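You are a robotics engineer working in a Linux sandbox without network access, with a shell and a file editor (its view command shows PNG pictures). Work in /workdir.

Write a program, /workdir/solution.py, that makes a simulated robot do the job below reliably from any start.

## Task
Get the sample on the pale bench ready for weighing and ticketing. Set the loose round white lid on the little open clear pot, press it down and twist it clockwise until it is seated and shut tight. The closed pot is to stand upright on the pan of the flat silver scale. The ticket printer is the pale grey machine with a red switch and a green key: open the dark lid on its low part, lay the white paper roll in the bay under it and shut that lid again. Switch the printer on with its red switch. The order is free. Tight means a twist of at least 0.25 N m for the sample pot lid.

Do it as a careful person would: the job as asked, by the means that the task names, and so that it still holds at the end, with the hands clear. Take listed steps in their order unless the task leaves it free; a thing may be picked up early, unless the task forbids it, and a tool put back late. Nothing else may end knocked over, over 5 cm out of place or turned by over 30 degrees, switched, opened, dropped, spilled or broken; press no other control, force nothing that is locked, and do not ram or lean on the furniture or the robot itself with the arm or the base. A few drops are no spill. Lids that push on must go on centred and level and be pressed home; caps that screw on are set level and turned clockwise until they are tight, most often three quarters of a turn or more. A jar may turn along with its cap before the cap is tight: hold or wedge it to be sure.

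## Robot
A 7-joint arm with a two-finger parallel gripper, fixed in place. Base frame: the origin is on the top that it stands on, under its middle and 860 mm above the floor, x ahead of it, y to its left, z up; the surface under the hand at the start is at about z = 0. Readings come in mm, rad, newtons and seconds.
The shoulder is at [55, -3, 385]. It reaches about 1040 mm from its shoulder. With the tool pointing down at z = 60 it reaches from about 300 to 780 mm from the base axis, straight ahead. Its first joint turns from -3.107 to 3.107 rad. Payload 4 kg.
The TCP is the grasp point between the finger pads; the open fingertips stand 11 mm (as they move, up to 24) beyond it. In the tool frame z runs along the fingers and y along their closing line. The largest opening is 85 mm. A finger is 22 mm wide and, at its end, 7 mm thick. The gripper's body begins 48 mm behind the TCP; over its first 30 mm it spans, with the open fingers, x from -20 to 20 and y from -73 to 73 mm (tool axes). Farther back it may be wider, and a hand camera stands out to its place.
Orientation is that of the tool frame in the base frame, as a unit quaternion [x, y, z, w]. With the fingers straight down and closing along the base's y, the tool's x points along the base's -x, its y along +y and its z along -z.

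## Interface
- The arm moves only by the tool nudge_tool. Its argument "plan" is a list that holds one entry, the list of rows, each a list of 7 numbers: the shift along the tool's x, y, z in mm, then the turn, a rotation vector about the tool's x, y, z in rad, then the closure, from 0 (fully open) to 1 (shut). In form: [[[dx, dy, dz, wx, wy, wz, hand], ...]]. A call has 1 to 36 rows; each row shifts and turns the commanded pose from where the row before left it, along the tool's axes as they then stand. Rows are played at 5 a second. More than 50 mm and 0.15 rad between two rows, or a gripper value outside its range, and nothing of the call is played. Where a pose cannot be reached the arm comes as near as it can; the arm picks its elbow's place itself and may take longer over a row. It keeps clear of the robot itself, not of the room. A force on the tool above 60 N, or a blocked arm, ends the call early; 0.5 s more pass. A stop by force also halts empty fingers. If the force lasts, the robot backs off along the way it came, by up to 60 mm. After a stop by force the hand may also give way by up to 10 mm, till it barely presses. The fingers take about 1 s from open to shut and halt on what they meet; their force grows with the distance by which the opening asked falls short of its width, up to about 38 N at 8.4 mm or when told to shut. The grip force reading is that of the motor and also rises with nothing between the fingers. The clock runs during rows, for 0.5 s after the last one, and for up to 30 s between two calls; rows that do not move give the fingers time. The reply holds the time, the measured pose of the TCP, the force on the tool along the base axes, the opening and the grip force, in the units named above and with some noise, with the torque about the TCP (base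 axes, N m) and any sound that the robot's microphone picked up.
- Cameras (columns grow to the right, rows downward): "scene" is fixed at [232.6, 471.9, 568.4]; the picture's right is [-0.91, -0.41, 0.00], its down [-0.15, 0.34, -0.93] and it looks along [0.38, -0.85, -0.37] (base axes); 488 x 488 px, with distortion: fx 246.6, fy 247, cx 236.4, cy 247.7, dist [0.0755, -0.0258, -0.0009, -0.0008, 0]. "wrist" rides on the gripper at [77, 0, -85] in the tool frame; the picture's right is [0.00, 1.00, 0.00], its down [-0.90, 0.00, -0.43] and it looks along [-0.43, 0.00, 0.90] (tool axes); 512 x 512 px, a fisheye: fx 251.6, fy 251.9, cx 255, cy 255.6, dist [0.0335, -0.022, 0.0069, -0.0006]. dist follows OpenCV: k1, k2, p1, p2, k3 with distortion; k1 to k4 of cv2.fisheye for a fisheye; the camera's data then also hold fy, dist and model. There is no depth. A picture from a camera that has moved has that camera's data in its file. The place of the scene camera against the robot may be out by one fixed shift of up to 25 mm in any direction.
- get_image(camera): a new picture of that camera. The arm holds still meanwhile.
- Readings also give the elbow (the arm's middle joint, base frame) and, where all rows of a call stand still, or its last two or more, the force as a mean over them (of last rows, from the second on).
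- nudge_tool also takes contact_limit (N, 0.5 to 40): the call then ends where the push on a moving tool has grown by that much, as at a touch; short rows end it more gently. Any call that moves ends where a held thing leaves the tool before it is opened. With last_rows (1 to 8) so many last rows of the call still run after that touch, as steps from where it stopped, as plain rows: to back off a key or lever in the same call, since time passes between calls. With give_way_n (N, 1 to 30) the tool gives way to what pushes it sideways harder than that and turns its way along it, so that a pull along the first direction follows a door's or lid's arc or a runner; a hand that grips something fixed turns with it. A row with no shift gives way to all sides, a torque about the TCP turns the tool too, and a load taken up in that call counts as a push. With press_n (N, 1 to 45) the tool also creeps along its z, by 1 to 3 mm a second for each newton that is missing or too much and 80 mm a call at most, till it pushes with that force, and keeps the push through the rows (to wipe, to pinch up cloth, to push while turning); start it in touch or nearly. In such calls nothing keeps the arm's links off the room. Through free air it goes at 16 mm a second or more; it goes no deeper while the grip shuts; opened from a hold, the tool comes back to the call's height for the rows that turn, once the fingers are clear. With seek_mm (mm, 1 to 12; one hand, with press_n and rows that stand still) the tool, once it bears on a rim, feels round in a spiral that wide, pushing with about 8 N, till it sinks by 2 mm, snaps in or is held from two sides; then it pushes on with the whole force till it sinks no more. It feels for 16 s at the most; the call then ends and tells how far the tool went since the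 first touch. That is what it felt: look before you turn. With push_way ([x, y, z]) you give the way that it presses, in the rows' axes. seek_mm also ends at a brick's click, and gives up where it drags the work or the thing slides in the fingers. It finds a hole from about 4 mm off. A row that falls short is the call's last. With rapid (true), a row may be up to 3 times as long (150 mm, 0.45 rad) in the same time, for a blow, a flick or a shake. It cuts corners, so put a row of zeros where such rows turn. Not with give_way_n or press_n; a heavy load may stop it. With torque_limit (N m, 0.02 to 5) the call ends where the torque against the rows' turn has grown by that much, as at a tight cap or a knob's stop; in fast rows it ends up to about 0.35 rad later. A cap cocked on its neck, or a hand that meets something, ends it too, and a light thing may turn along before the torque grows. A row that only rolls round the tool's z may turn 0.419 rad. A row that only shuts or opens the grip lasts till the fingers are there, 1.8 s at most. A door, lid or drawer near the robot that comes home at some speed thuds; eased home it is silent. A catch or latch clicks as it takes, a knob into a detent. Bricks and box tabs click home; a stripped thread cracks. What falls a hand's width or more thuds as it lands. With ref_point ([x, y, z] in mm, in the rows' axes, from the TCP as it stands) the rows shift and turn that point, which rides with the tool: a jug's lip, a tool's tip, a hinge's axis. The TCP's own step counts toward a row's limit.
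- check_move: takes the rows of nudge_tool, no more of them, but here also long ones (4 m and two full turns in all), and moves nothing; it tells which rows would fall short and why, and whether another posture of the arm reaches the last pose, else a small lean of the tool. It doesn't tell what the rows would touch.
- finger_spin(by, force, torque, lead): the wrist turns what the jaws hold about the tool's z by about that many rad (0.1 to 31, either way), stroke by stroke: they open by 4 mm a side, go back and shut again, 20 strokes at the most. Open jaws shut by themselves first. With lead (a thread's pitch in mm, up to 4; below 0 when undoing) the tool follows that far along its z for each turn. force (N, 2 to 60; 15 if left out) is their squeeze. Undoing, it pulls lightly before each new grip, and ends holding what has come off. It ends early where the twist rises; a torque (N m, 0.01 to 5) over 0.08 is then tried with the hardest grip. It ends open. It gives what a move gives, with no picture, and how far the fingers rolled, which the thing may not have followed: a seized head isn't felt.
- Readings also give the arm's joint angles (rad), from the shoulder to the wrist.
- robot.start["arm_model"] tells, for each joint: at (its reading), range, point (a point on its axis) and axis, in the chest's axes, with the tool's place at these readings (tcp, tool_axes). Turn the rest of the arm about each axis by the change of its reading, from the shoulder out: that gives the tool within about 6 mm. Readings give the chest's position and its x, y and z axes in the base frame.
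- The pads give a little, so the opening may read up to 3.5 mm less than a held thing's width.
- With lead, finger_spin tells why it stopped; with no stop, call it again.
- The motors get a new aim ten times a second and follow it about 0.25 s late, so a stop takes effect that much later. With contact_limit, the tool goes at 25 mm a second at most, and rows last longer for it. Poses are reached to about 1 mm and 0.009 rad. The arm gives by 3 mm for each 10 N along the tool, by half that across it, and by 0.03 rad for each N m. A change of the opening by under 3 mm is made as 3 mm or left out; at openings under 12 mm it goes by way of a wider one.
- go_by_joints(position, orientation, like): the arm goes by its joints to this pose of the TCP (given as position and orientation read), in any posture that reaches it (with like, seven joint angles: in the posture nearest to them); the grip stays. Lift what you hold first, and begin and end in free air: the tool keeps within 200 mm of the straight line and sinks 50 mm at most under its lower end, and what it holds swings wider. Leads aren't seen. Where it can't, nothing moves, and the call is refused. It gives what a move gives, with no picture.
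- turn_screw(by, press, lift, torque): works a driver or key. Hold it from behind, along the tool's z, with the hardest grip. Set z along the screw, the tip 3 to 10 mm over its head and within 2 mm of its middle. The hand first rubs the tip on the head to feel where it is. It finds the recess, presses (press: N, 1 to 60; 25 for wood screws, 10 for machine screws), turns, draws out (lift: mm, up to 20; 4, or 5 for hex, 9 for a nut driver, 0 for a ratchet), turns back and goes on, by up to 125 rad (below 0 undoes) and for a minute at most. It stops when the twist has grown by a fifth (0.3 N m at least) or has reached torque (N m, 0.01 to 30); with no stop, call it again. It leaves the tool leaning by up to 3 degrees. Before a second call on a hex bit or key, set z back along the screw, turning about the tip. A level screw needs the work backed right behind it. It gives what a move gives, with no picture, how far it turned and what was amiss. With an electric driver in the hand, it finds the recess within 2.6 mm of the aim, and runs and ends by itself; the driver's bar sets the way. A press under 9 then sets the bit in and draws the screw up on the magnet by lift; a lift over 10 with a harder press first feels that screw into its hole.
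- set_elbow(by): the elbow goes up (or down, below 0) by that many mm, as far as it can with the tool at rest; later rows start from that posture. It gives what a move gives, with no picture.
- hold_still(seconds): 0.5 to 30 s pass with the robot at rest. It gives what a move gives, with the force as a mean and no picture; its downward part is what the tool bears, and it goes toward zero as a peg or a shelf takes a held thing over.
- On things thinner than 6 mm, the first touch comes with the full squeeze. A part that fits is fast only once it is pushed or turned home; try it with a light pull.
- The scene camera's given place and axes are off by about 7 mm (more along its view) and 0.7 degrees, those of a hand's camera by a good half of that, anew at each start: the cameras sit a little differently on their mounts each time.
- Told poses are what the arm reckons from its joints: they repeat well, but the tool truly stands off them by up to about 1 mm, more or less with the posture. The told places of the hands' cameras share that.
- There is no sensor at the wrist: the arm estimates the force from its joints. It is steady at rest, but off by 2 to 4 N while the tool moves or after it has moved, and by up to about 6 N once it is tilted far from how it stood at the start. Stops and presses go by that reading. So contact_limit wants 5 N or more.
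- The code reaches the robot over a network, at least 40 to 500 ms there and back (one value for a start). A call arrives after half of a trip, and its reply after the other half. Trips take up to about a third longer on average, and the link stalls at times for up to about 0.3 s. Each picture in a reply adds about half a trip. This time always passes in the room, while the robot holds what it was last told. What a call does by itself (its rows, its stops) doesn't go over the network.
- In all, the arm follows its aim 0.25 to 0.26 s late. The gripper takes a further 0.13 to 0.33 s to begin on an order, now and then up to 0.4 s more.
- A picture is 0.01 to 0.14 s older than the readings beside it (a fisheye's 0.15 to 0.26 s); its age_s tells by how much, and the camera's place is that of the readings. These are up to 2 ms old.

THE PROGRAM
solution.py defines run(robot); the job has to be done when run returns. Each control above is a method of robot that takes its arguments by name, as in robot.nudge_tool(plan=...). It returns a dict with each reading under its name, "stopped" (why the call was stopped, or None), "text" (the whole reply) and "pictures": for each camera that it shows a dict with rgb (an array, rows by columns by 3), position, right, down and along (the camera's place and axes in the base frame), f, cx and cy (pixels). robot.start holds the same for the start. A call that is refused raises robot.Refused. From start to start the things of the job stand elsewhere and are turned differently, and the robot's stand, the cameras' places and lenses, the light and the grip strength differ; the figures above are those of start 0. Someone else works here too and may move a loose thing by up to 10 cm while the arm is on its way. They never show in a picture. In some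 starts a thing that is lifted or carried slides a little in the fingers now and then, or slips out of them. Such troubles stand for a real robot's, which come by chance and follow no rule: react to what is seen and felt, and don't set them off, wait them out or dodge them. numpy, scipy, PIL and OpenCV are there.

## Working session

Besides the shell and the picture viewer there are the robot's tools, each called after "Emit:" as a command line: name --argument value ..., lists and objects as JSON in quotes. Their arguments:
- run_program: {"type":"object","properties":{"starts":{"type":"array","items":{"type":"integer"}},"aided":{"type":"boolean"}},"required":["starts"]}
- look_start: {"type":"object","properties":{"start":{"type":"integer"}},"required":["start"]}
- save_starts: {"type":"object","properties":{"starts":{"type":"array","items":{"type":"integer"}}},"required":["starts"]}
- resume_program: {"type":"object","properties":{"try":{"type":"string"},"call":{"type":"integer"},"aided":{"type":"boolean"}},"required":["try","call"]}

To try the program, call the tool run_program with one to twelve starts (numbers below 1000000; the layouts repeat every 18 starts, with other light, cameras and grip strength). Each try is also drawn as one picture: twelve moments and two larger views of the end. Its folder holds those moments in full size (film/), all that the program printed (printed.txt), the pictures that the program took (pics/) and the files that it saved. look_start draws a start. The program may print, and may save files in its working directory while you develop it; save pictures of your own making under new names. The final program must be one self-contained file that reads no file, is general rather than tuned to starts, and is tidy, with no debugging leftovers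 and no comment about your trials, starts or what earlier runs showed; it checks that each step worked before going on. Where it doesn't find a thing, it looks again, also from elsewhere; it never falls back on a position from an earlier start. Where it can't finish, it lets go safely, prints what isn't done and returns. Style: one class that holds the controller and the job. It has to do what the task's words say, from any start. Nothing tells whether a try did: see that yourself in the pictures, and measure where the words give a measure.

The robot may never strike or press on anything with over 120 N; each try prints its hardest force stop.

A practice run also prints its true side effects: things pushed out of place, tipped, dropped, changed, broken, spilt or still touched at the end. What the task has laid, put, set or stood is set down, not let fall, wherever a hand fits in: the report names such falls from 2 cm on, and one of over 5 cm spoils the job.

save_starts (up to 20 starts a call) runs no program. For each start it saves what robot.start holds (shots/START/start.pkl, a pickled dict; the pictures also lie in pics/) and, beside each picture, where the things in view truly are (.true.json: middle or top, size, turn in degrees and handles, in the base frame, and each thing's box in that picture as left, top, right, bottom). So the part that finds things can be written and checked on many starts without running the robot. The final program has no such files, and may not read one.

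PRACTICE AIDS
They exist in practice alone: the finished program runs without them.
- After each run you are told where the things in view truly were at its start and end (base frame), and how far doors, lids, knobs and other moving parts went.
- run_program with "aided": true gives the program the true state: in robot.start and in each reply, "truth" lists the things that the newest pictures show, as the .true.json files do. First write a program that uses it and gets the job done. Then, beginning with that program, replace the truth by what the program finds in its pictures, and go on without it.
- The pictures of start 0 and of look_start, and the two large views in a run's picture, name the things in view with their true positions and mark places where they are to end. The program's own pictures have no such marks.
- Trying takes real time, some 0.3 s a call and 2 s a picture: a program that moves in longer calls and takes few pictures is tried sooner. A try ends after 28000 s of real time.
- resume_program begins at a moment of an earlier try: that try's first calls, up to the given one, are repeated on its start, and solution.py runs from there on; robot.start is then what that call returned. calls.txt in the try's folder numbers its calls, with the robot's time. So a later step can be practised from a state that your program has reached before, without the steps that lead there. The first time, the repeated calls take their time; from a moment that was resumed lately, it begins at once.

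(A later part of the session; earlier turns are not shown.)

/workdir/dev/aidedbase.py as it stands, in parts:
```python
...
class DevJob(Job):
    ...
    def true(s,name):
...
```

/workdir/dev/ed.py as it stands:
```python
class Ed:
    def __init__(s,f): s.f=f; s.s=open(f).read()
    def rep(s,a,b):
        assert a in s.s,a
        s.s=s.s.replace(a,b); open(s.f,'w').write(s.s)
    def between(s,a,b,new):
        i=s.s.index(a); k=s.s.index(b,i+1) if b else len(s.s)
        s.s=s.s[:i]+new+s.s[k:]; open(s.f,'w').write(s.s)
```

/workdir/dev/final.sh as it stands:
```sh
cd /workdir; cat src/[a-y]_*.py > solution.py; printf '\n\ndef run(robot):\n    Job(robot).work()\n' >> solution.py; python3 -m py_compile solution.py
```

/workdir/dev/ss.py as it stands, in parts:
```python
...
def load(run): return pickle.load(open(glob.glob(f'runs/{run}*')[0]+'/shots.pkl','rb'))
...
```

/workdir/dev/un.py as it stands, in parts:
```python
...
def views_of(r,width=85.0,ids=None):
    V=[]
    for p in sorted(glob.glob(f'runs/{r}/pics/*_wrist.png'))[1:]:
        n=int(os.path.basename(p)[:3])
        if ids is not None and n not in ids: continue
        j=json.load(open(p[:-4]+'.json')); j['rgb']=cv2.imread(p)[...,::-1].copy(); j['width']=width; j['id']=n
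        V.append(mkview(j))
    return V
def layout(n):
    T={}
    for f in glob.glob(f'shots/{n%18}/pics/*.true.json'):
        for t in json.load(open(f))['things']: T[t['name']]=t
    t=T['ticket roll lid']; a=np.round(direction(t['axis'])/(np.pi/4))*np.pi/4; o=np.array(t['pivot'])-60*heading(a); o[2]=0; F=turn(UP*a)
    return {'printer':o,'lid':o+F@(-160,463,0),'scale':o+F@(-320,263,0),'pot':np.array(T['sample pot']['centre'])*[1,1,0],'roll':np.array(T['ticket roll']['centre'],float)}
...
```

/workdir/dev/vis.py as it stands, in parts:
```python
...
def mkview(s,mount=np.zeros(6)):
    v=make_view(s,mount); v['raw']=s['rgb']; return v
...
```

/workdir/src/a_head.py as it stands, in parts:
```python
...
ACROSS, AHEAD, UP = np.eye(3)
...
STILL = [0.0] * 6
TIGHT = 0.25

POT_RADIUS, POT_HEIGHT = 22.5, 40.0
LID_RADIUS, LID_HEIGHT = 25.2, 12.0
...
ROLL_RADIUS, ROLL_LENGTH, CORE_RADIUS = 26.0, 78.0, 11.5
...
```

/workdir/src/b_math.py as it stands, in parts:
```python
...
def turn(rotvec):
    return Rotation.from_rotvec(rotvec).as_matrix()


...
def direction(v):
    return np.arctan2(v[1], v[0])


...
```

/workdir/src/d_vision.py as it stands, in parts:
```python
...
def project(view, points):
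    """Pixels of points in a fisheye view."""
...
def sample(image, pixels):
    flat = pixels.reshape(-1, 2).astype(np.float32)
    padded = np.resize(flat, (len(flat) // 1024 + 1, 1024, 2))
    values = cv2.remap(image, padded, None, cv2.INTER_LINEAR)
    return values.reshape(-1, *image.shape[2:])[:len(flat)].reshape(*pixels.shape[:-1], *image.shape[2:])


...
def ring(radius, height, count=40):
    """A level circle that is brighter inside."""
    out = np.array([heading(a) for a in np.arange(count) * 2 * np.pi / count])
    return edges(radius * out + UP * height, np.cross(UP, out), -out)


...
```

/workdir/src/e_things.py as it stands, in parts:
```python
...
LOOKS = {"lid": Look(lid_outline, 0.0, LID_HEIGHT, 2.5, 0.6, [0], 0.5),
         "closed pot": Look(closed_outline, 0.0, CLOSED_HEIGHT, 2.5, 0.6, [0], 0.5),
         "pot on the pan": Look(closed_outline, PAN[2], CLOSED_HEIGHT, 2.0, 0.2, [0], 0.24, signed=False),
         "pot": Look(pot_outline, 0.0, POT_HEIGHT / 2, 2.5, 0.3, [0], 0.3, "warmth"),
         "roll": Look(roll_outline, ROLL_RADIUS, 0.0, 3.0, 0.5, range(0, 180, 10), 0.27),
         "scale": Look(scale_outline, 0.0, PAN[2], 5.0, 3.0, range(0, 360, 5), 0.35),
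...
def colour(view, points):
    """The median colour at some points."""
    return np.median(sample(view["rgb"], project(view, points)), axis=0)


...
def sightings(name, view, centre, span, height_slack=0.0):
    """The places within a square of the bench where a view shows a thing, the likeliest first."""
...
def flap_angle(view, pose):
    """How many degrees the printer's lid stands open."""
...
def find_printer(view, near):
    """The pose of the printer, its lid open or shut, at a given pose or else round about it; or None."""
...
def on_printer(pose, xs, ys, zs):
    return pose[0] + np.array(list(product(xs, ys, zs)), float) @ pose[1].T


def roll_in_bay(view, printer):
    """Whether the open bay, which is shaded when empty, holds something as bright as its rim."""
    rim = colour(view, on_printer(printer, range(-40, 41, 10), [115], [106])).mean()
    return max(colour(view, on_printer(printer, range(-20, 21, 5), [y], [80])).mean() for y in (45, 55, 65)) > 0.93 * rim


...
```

```bash
cd /workdir && cat > dev/t13.py <<'E'
import pickle,numpy as np
np.set_printoptions(precision=2,suppress=True,linewidth=170)
S={'lid':.5,'pot':.3,'roll':.27}
for lv in (0,256):
    R=pickle.load(open(f'dev/sight{lv}.pkl','rb'))
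    for name in S:
        T=[];F=[]
        for n,L,D in R:
            for s in D[name]:
                ratio=s['own']/(s['ground']+1)
                row=[s['score']*s['sup']/S[name],ratio.mean(),ratio[2],np.ptp(ratio),s['g40'],s['col']]
                (T if np.linalg.norm(s['p']-L[name])<35 else F).append(row)
        T=np.array(T,float);F=np.array(F,float)
        T=T[T[:,0]>.7]; F=F[F[:,0]>.7]
        print(lv,name,'true',len(T),'col',T[:,5].sum()); print(np.percentile(T,[0,5,50,95,100],axis=0)[:,:5].T)
        Fc=F[F[:,5]>0]
        print('  false',len(F),'col',len(Fc)); 
        if len(Fc): print(np.percentile(Fc,[0,5,50,95,100],axis=0)[:,:5].T)
E
python3 dev/t13.py
```

```text
0 lid true 94 col 93.0
[[0.83 1.2  1.78 1.83 1.84]
 [1.   1.03 1.21 1.25 1.26]
 [1.   1.07 1.24 1.28 1.3 ]
 [0.   0.04 0.06 0.12 0.15]
 [0.94 0.95 1.01 1.12 1.34]]
  false 335 col 75
[[0.7  0.7  0.78 0.9  1.  ]
 [1.01 1.04 1.12 1.62 1.76]
 [1.01 1.06 1.14 1.65 1.8 ]
 [0.   0.01 0.03 0.12 0.12]
 [0.6  0.61 0.8  1.01 1.02]]
0 pot true 107 col 106.0
[[0.72 0.96 1.42 2.05 2.29]
 [0.71 0.73 0.84 0.91 1.41]
 [0.72 0.75 0.86 0.94 1.43]
 [0.02 0.02 0.04 0.05 0.06]
 [0.6  0.77 0.97 1.26 1.33]]
  false 840 col 34
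[[0.71 0.71 0.85 1.44 1.92]
 [0.58 0.59 0.86 1.04 1.05]
 [0.58 0.6  0.91 1.1  1.12]
 [0.   0.01 0.05 0.11 0.14]
 [0.6  0.61 0.86 1.04 1.09]]
0 roll true 62 col 59.0
[[0.86 1.08 1.99 2.56 3.01]
 [0.   1.01 1.24 1.31 1.41]
 [0.   1.03 1.28 1.35 1.44]
 [0.   0.02 0.06 0.13 0.17]
 [0.64 0.89 0.95 1.05 1.15]]
  false 1145 col 426
[[0.7  0.72 0.96 1.42 2.05]
 [1.   1.   1.1  1.37 1.94]
 [1.   1.01 1.11 1.39 2.01]
 [0.   0.   0.02 0.11 0.14]
 [0.6  0.62 0.87 1.03 1.18]]
256 lid true 83 col 74.0
[[0.77 0.84 1.61 1.77 1.8 ]
 [1.   1.   1.04 1.12 1.16]
 [1.   1.01 1.09 1.2  1.27]
 [0.   0.02 0.08 0.16 0.23]
 [0.95 0.99 1.04 1.12 1.34]]
  false 343 col 68
[[0.7  0.71 0.76 0.85 0.88]
 [1.01 1.04 1.07 1.33 1.53]
 [1.02 1.05 1.08 1.39 1.53]
 [0.   0.01 0.01 0.1  0.13]
 [0.6  0.61 0.71 0.99 1.07]]
256 pot true 84 col 83.0
[[0.73 0.9  1.5  2.1  2.28]
 [0.71 0.74 0.84 0.91 1.42]
 [0.72 0.76 0.86 0.94 1.43]
 [0.01 0.02 0.04 0.05 0.06]
 [0.6  0.78 0.98 1.23 1.28]]
  false 955 col 127
[[0.7  0.71 0.91 1.86 2.55]
 [0.58 0.73 1.02 1.05 1.05]
 [0.6  0.76 1.05 1.12 1.13]
 [0.   0.01 0.06 0.12 0.14]
 [0.6  0.68 1.03 1.09 1.17]]
256 roll true 54 col 48.0
[[0.78 1.01 1.9  2.48 2.98]
 [0.97 1.01 1.07 1.13 1.43]
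 [0.99 1.03 1.12 1.21 1.48]
 [0.   0.02 0.07 0.16 0.23]
 [0.68 0.92 0.99 1.06 1.07]]
  false 1125 col 406
[[0.7  0.73 0.96 1.43 1.98]
 [1.   1.   1.08 1.32 1.77]
 [1.   1.01 1.1  1.34 1.82]
 [0.   0.   0.02 0.11 0.15]
 [0.6  0.62 0.82 1.03 1.11]]
```

```bash
cd /workdir && cat > dev/t14.py <<'E'
import pickle,numpy as np
S={'lid':.5,'pot':.3,'roll':.27}
def choose(name,D,lo,hi,ptp,weak,summed):
    found=[]
    for k in range(6):
        c=[]
        for s in D:
            if s['view']!=k: continue
            r=s['own']/(s['ground']+1)
            a,b=(0.55,hi) if name=='pot' else (lo,2)
            if s['score']>S[name]*weak and s['g40']>.6 and a<r.mean()<b and np.ptp(r)<(0.15 if name=='pot' else ptp): c.append(s)
        for s in c[:4]:
            if s['score']*s['sup']>S[name]*weak and (name!='roll' or not s['end'] or s['core']): found.append(s)
    m=lambda s:s['score']*s['sup']
    def back(s): return [max([m(o) for o in found if o['view']==k and np.linalg.norm(o['p']-s['p'])<30],default=0) for k in range(6)]
    for s in sorted(found,key=(lambda s:(-sum(back(s)),-m(s))) if summed else (lambda s:-m(s))):
        b=np.count_nonzero(back(s))>1
        if name=='roll': b=s['core'] and (b or s['end'])
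        if b and m(s)>S[name]: return s['p']
for par in [(1,1.05,.15,1,0),(.97,.97,.25,1,0),(.97,.97,.25,1,1),(.97,.97,.25,.8,1),(.97,.97,.25,.7,1),(.95,.97,.25,.7,1)]:
    print(par)
    for lv in (0,256):
        R=pickle.load(open(f'dev/sight{lv}.pkl','rb'))
        for name in S:
            o={'miss':[],'FALSE':[],'ok':[]}
            for n,L,D in R:
                p=choose(name,D[name],*par); o['miss' if p is None else 'ok' if np.linalg.norm(p-L[name])<35 else 'FALSE'].append(n)
            print('   ',lv,name,'miss',o['miss'],'FALSE',o['FALSE'],end=' |')
        print()
E
python3 dev/t14.py
```

```text
(1, 1.05, 0.15, 1, 0)
    0 lid miss [] FALSE [] |    0 pot miss [] FALSE [218] |    0 roll miss [217] FALSE [] |
    256 lid miss [214, 219, 221] FALSE [] |    256 pot miss [201, 210, 214, 217] FALSE [216, 218] |    256 roll miss [216, 217, 221] FALSE [209] |
(0.97, 0.97, 0.25, 1, 0)
    0 lid miss [] FALSE [] |    0 pot miss [] FALSE [] |    0 roll miss [217] FALSE [] |
    256 lid miss [214, 219, 221] FALSE [] |    256 pot miss [201, 210, 214, 217] FALSE [] |    256 roll miss [217, 221] FALSE [] |
(0.97, 0.97, 0.25, 1, 1)
    0 lid miss [] FALSE [] |    0 pot miss [] FALSE [] |    0 roll miss [217] FALSE [] |
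    256 lid miss [214, 219, 221] FALSE [] |    256 pot miss [201, 210, 214, 217] FALSE [] |    256 roll miss [217, 221] FALSE [] |
(0.97, 0.97, 0.25, 0.8, 1)
    0 lid miss [] FALSE [] |    0 pot miss [] FALSE [] |    0 roll miss [217] FALSE [] |
    256 lid miss [219, 221] FALSE [] |    256 pot miss [201, 210, 214, 217] FALSE [] |    256 roll miss [217, 221] FALSE [] |
(0.97, 0.97, 0.25, 0.7, 1)
    0 lid miss [] FALSE [] |    0 pot miss [] FALSE [] |    0 roll miss [217] FALSE [] |
    256 lid miss [219, 221] FALSE [] |    256 pot miss [201, 210, 214, 217] FALSE [] |    256 roll miss [217, 221] FALSE [] |
(0.95, 0.97, 0.25, 0.7, 1)
    0 lid miss [] FALSE [] |    0 pot miss [] FALSE [] |    0 roll miss [217] FALSE [] |
    256 lid miss [219, 221] FALSE [] |    256 pot miss [201, 210, 214, 217] FALSE [] |    256 roll miss [217, 221] FALSE [] |
```

```bash
cd /workdir && cat > dev/_t.py <<'E'
exec(open('dev/un.py').read())
from multiprocessing import Pool
cv2.setNumThreads(1)
runs=[r for r in sorted(os.listdir('runs')) if r[:3] in('051','056')]
def one(r):
    n=int(r.split('start')[1]); L=layout(n); out=[]
    for v in views_of(r,50.):
        if np.linalg.norm(v['eye']-L['pot'])>330: continue
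        px=project(v,L['pot']+UP*20)
        if not (40<px.min() and px.max()<470): continue
        for m,pose in sightings('pot',v,L['pot'],120)[:1]:
            ground=sample(v["rgb"],project(v,pose[0]*[1,1,0]+ring(60.0,0.0)[:,:3]))
            own=colour(v,pose[0]+ring(12.0,20)[:,:3])/(np.median(ground,0)+1)
            out.append((n,v['id'],round(float(m),2),round(float(own.mean()),2),int(np.linalg.norm(v['eye']-L['pot'])),int(np.linalg.norm(pose[0]-L['pot']))))
    return out
with Pool(2) as p: R=sum(p.map(one,runs),[])
print(len(R)); print(sorted(R,key=lambda x:-x[3])[:25])
E
time python3 dev/_t.py
```

```text
56
[(203, 243, 0.35, 1.05, 250, 4), (203, 215, 0.35, 1.03, 250, 4), (218, 260, 0.43, 1.03, 248, 9), (213, 166, 0.8, 1.0, 156, 3), (201, 150, 0.51, 0.96, 225, 3), (219, 148, 0.6, 0.95, 225, 4), (223, 153, 0.58, 0.95, 224, 4), (207, 152, 0.44, 0.94, 219, 1), (205, 153, 0.36, 0.93, 224, 6), (209, 157, 0.36, 0.93, 215, 2), (216, 154, 0.35, 0.93, 219, 2), (209, 37, 0.35, 0.92, 219, 2), (211, 159, 0.59, 0.92, 221, 2), (203, 167, 0.78, 0.91, 158, 2), (209, 162, 0.33, 0.91, 134, 4), (212, 160, 0.86, 0.91, 156, 0), (222, 156, 0.49, 0.91, 231, 2), (209, 54, 0.38, 0.9, 224, 0), (218, 241, 0.45, 0.9, 157, 8), (222, 55, 0.36, 0.9, 237, 2), (222, 167, 0.38, 0.9, 157, 2), (210, 164, 0.51, 0.89, 157, 3), (214, 206, 0.36, 0.89, 156, 87), (215, 151, 0.48, 0.89, 216, 4), (200, 177, 0.37, 0.88, 161, 60)]
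real	0m12.839s
user	0m21.340s
sys	0m2.226s
```

```bash
cd /workdir && sed -i "s|r=s\['own'\]/(s\['ground'\]+1)|r=s['own']/(s['ground']+1); r=np.where(s['own']>252,np.maximum(r,1.1),r)|; s|^for par in .*|for par in [(1,1.05,.15,1,0),(1,1.05,.2,1,0)]:|" dev/t14.py && python3 dev/t14.py; sed -n 74,82p src/e_things.py
```

```text
(1, 1.05, 0.15, 1, 0)
    0 lid miss [] FALSE [] |    0 pot miss [] FALSE [] |    0 roll miss [217] FALSE [] |
    256 lid miss [214, 219, 221] FALSE [] |    256 pot miss [201, 210, 214, 217] FALSE [] |    256 roll miss [217, 221] FALSE [] |
(1, 1.05, 0.2, 1, 0)
    0 lid miss [] FALSE [] |    0 pot miss [] FALSE [] |    0 roll miss [217] FALSE [] |
    256 lid miss [214, 219, 221] FALSE [] |    256 pot miss [201, 210, 214, 217] FALSE [] |    256 roll miss [217, 221] FALSE [] |
def coloured_like(name, view, pose):
    """Whether a small thing at this pose has pale ground round it and is white or, the open pot, greyer than that ground."""
    if name in ("scale", "printer", "pot on the pan"):
        return True
    ground = sample(view["rgb"], project(view, pose[0] * [1, 1, 0] + ring(60.0, 0.0)[:, :3]))
    own = colour(view, pose[0] + ring(12.0, ROLL_RADIUS if name == "roll" else LOOKS[name].height)[:, :3]) / (np.median(ground, axis=0) + 1)
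    least, most = (0.55, 1.05) if name == "pot" else (1.0, 2.0)
    return np.percentile(ground.mean(1), 40) > 0.6 * view["pale"] and least < own.mean() < most and np.ptp(own) < 0.15
```

```bash
cd /workdir && cat > dev/_e.py <<'E'
from ed import Ed
e=Ed('src/e_things.py')
e.rep("""    own = colour(view, pose[0] + ring(12.0, ROLL_RADIUS if name == "roll" else LOOKS[name].height)[:, :3]) / (np.median(ground, axis=0) + 1)
""","""    own = colour(view, pose[0] + ring(12.0, ROLL_RADIUS if name == "roll" else LOOKS[name].height)[:, :3])
    own = np.maximum(own / (np.median(ground, axis=0) + 1), 1.1 * (own > BLOWN_OUT))
""")
e=Ed('src/a_head.py')
e.rep("TIGHT = 0.25\n","TIGHT = 0.25\nBLOWN_OUT = 252\n")
E
PYTHONPATH=dev python3 dev/_e.py; cat > dev/_t.py <<'E'
exec(open('dev/un.py').read())
from multiprocessing import Pool
cv2.setNumThreads(1)
runs=[r for r in sorted(os.listdir('runs')) if r[:3] in('051','056')]
def one(r):
    n=int(r.split('start')[1]); L=layout(n)
    T={}
    for f in glob.glob(f'shots/{n%18}/pics/*.true.json'):
        for t in json.load(open(f))['things']: T[t['name']]=t
    t=T['ticket roll lid']; a=np.round(direction(t['axis'])/(np.pi/4))*np.pi/4; pose=(L['printer'],turn(UP*a))
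    P=sorted(glob.glob(f'runs/{r}/pics/*_wrist.png')); J=[json.load(open(p[:-4]+'.json')) for p in P]
    top=np.sort([np.percentile(cv2.imread(p)[30:280,100:410].mean(2),85) for p in P[1:7]])[-2]
    pos=np.array([j['position'] for j in J]); d=np.linalg.norm(pos[:,None]-pos[None],axis=2)<14; I=np.flatnonzero(d[d.sum(1).argmax()])
    s=f'{n} {top:.0f}: '
    for g in (1,max(1,268/top) if n not in (203,218) else 1.05):
        for i in I:
            j=dict(J[i]); j['rgb']=np.clip(cv2.imread(P[i])[...,::-1]*float(g),0,255).astype(np.uint8); j['width']=85.; v=mkview(j)
            q=find_printer(v,pose)
            if q is None: s+='NONE '; continue
            ang=flap_angle(v,q)
            if ang>98:
                rim=colour(v,on_printer(q,range(-40,41,10),[115],[106])).mean()
                s+=f"bay {max(colour(v,on_printer(q,range(-20,21,5),[y],[80])).mean() for y in (45,55,65))/rim:.2f}({rim:.0f}) "
            else:
                red,green,blue=sample(v["rgb"],project(v,on_printer(q,range(90,163,2),[134.5],range(138,167,2)))).T
                s+=f"{ang:.0f}/{np.mean(green-(red+blue)/2>30):.2f} "
        s+=' || '
    return s
with Pool(2) as p: print('\n'.join(p.map(one,runs)))
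E
time python3 dev/_t.py
```

```text
200 206: -1/0.00 bay 0.76(217) bay 1.07(195) -1/0.00 -1/0.00 0/0.41  || 0/0.00 bay 0.84(255) bay 1.02(251) -1/0.00 -1/0.00 0/0.46  || 
201 170: 0/0.00 bay 0.77(192) bay 1.07(189) 0/0.00 0/0.00 0/0.34  || 0/0.00 bay 0.92(255) bay 1.00(255) 0/0.00 0/0.00 0/0.45  || 
202 221: 0/0.00 bay 0.79(234) bay 1.06(215) 0/0.00 0/0.00 0/0.48  || 0/0.00 bay 0.87(255) bay 1.01(253) 0/0.00 0/0.00 0/0.56  || 
203 250: 0/0.00 bay 0.78(249) bay 1.00(255) 0/0.00 0/0.00 0/0.50  || 0/0.00 bay 0.80(254) bay 1.00(255) 0/0.00 0/0.00 0/0.51  || 
204 216: NONE NONE NONE NONE NONE NONE NONE NONE NONE NONE NONE  || NONE NONE NONE NONE NONE NONE NONE NONE NONE NONE NONE  || 
205 200: NONE NONE NONE NONE NONE NONE  || NONE NONE NONE NONE NONE NONE  || 
206 197: -1/0.00 bay 0.76(200) bay 1.07(209) -1/0.00 -1/0.00 -1/0.46  || -1/0.00 bay 0.81(254) bay 1.00(255) -1/0.00 -1/0.00 -1/0.54  || 
207 212: 0/0.00 bay 0.78(213) bay 1.08(216) 0/0.00 0/0.00 0/0.45  || 0/0.00 bay 0.82(254) bay 1.00(255) 0/0.00 0/0.00 0/0.50  || 
208 193: NONE NONE NONE NONE NONE NONE  || NONE NONE NONE NONE NONE NONE  || 
209 206: 0/0.00 bay 0.76(220) bay 1.06(198) 0/0.00 0/0.00 0/0.40  || 0/0.00 bay 0.85(255) bay 1.02(247) 0/0.00 0/0.00 0/0.48  || 
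210 166: 0/0.00 bay 0.77(190) bay 1.09(186) 0/0.00 0/0.00 0/0.50  || 0/0.00 bay 0.92(255) bay 1.00(255) 0/0.00 0/0.00 0/0.60  || 
211 217: NONE NONE bay 1.06(234) 0/0.00 0/0.00 0/0.46  || NONE NONE bay 1.00(255) 0/0.00 NONE 0/0.52  || 
212 227: 0/0.00 bay 0.78(251) bay 1.07(231) 0/0.00 0/0.00 0/0.49  || 0/0.00 bay 0.91(255) bay 1.00(255) 0/0.00 0/0.00 0/0.52  || 
213 199: 0/0.00 bay 0.77(205) bay 1.09(220) 0/0.00 0/0.00 0/0.38  || 0/0.00 bay 0.83(255) bay 1.00(255) 0/0.00 0/0.00 0/0.46  || 
214 189: 0/0.00 bay 0.79(204) bay 0.78(210) bay 1.09(191) 0/0.00 0/0.00 0/0.43  || 0/0.00 bay 0.90(255) bay 0.91(255) bay 1.00(255) 0/0.00 0/0.00 0/0.51  || 
215 192: 0/0.00 bay 0.77(210) bay 1.08(213) 0/0.00 0/0.00 0/0.43  || 0/0.00 bay 0.88(255) bay 1.00(255) 0/0.00 0/0.00 0/0.50  || 
216 197: 0/0.00 bay 0.77(219) bay 1.08(216) 0/0.00 0/0.00 0/0.44  || 0/0.00 bay 0.90(255) bay 1.00(255) 0/0.00 0/0.00 0/0.50  || 
217 177: NONE NONE NONE NONE NONE NONE  || NONE NONE NONE NONE NONE NONE  || 
218 251: NONE NONE NONE NONE NONE NONE  || NONE NONE NONE NONE NONE NONE  || 
219 221: 0/0.00 bay 0.79(255) bay 1.07(230) 0/0.00 0/0.00 0/0.48  || 0/0.00 bay 0.95(255) bay 1.00(255) 0/0.00 0/0.00 0/0.55  || 
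220 204: 0/0.00 bay 0.76(201) bay 0.76(219) bay 1.07(208) 0/0.00 0/0.00 0/0.43  || 0/0.00 bay 0.79(255) bay 0.86(255) bay 1.00(255) 0/0.00 0/0.00 0/0.52  || 
221 195: 0/0.00 NONE NONE -1/0.00 -1/0.00 0/0.47  || 0/0.00 NONE NONE -1/0.00 -1/0.00 -1/0.56  || 
222 218: -1/0.00 bay 0.76(212) bay 1.05(232) 0/0.00 -1/0.00 -1/0.45  || -1/0.00 bay 0.78(254) bay 1.00(255) 0/0.00 -1/0.00 -1/0.51  || 
223 198: 0/0.00 bay 0.74(216) bay 1.08(218) 0/0.00 0/0.00 0/0.43  || 0/0.00 bay 0.85(255) bay 1.00(255) 0/0.00 0/0.00 0/0.50  || 
real	2m22.377s
user	4m26.347s
sys	0m1.037s
```

```bash
cd /workdir && sed -i 's/> 0.93 \* rim/> 0.96 * rim/' src/e_things.py && sh dev/final.sh && diff solution.py dev/final_v2.py; cp solution.py dev/final_v3.py
```

```text
21d20
< BLOWN_OUT = 252
117,118c116
<     headroom = np.clip(256 - np.percentile(rgb[clear > 0], 85, axis=0), 1, 25) ** 2
<     grey = rgb @ (headroom / headroom.sum()).astype(np.float32)
---
>     grey = rgb.mean(2)
366,367c364
<     own = colour(view, pose[0] + ring(12.0, ROLL_RADIUS if name == "roll" else LOOKS[name].height)[:, :3])
<     own = np.maximum(own / (np.median(ground, axis=0) + 1), 1.1 * (own > BLOWN_OUT))
---
>     own = colour(view, pose[0] + ring(12.0, ROLL_RADIUS if name == "roll" else LOOKS[name].height)[:, :3]) / (np.median(ground, axis=0) + 1)
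468c465
<     return max(colour(view, on_printer(printer, range(-20, 21, 5), [y], [80])).mean() for y in (45, 55, 65)) > 0.96 * rim
---
>     return max(colour(view, on_printer(printer, range(-20, 21, 5), [y], [80])).mean() for y in (45, 55, 65)) > 0.93 * rim
```

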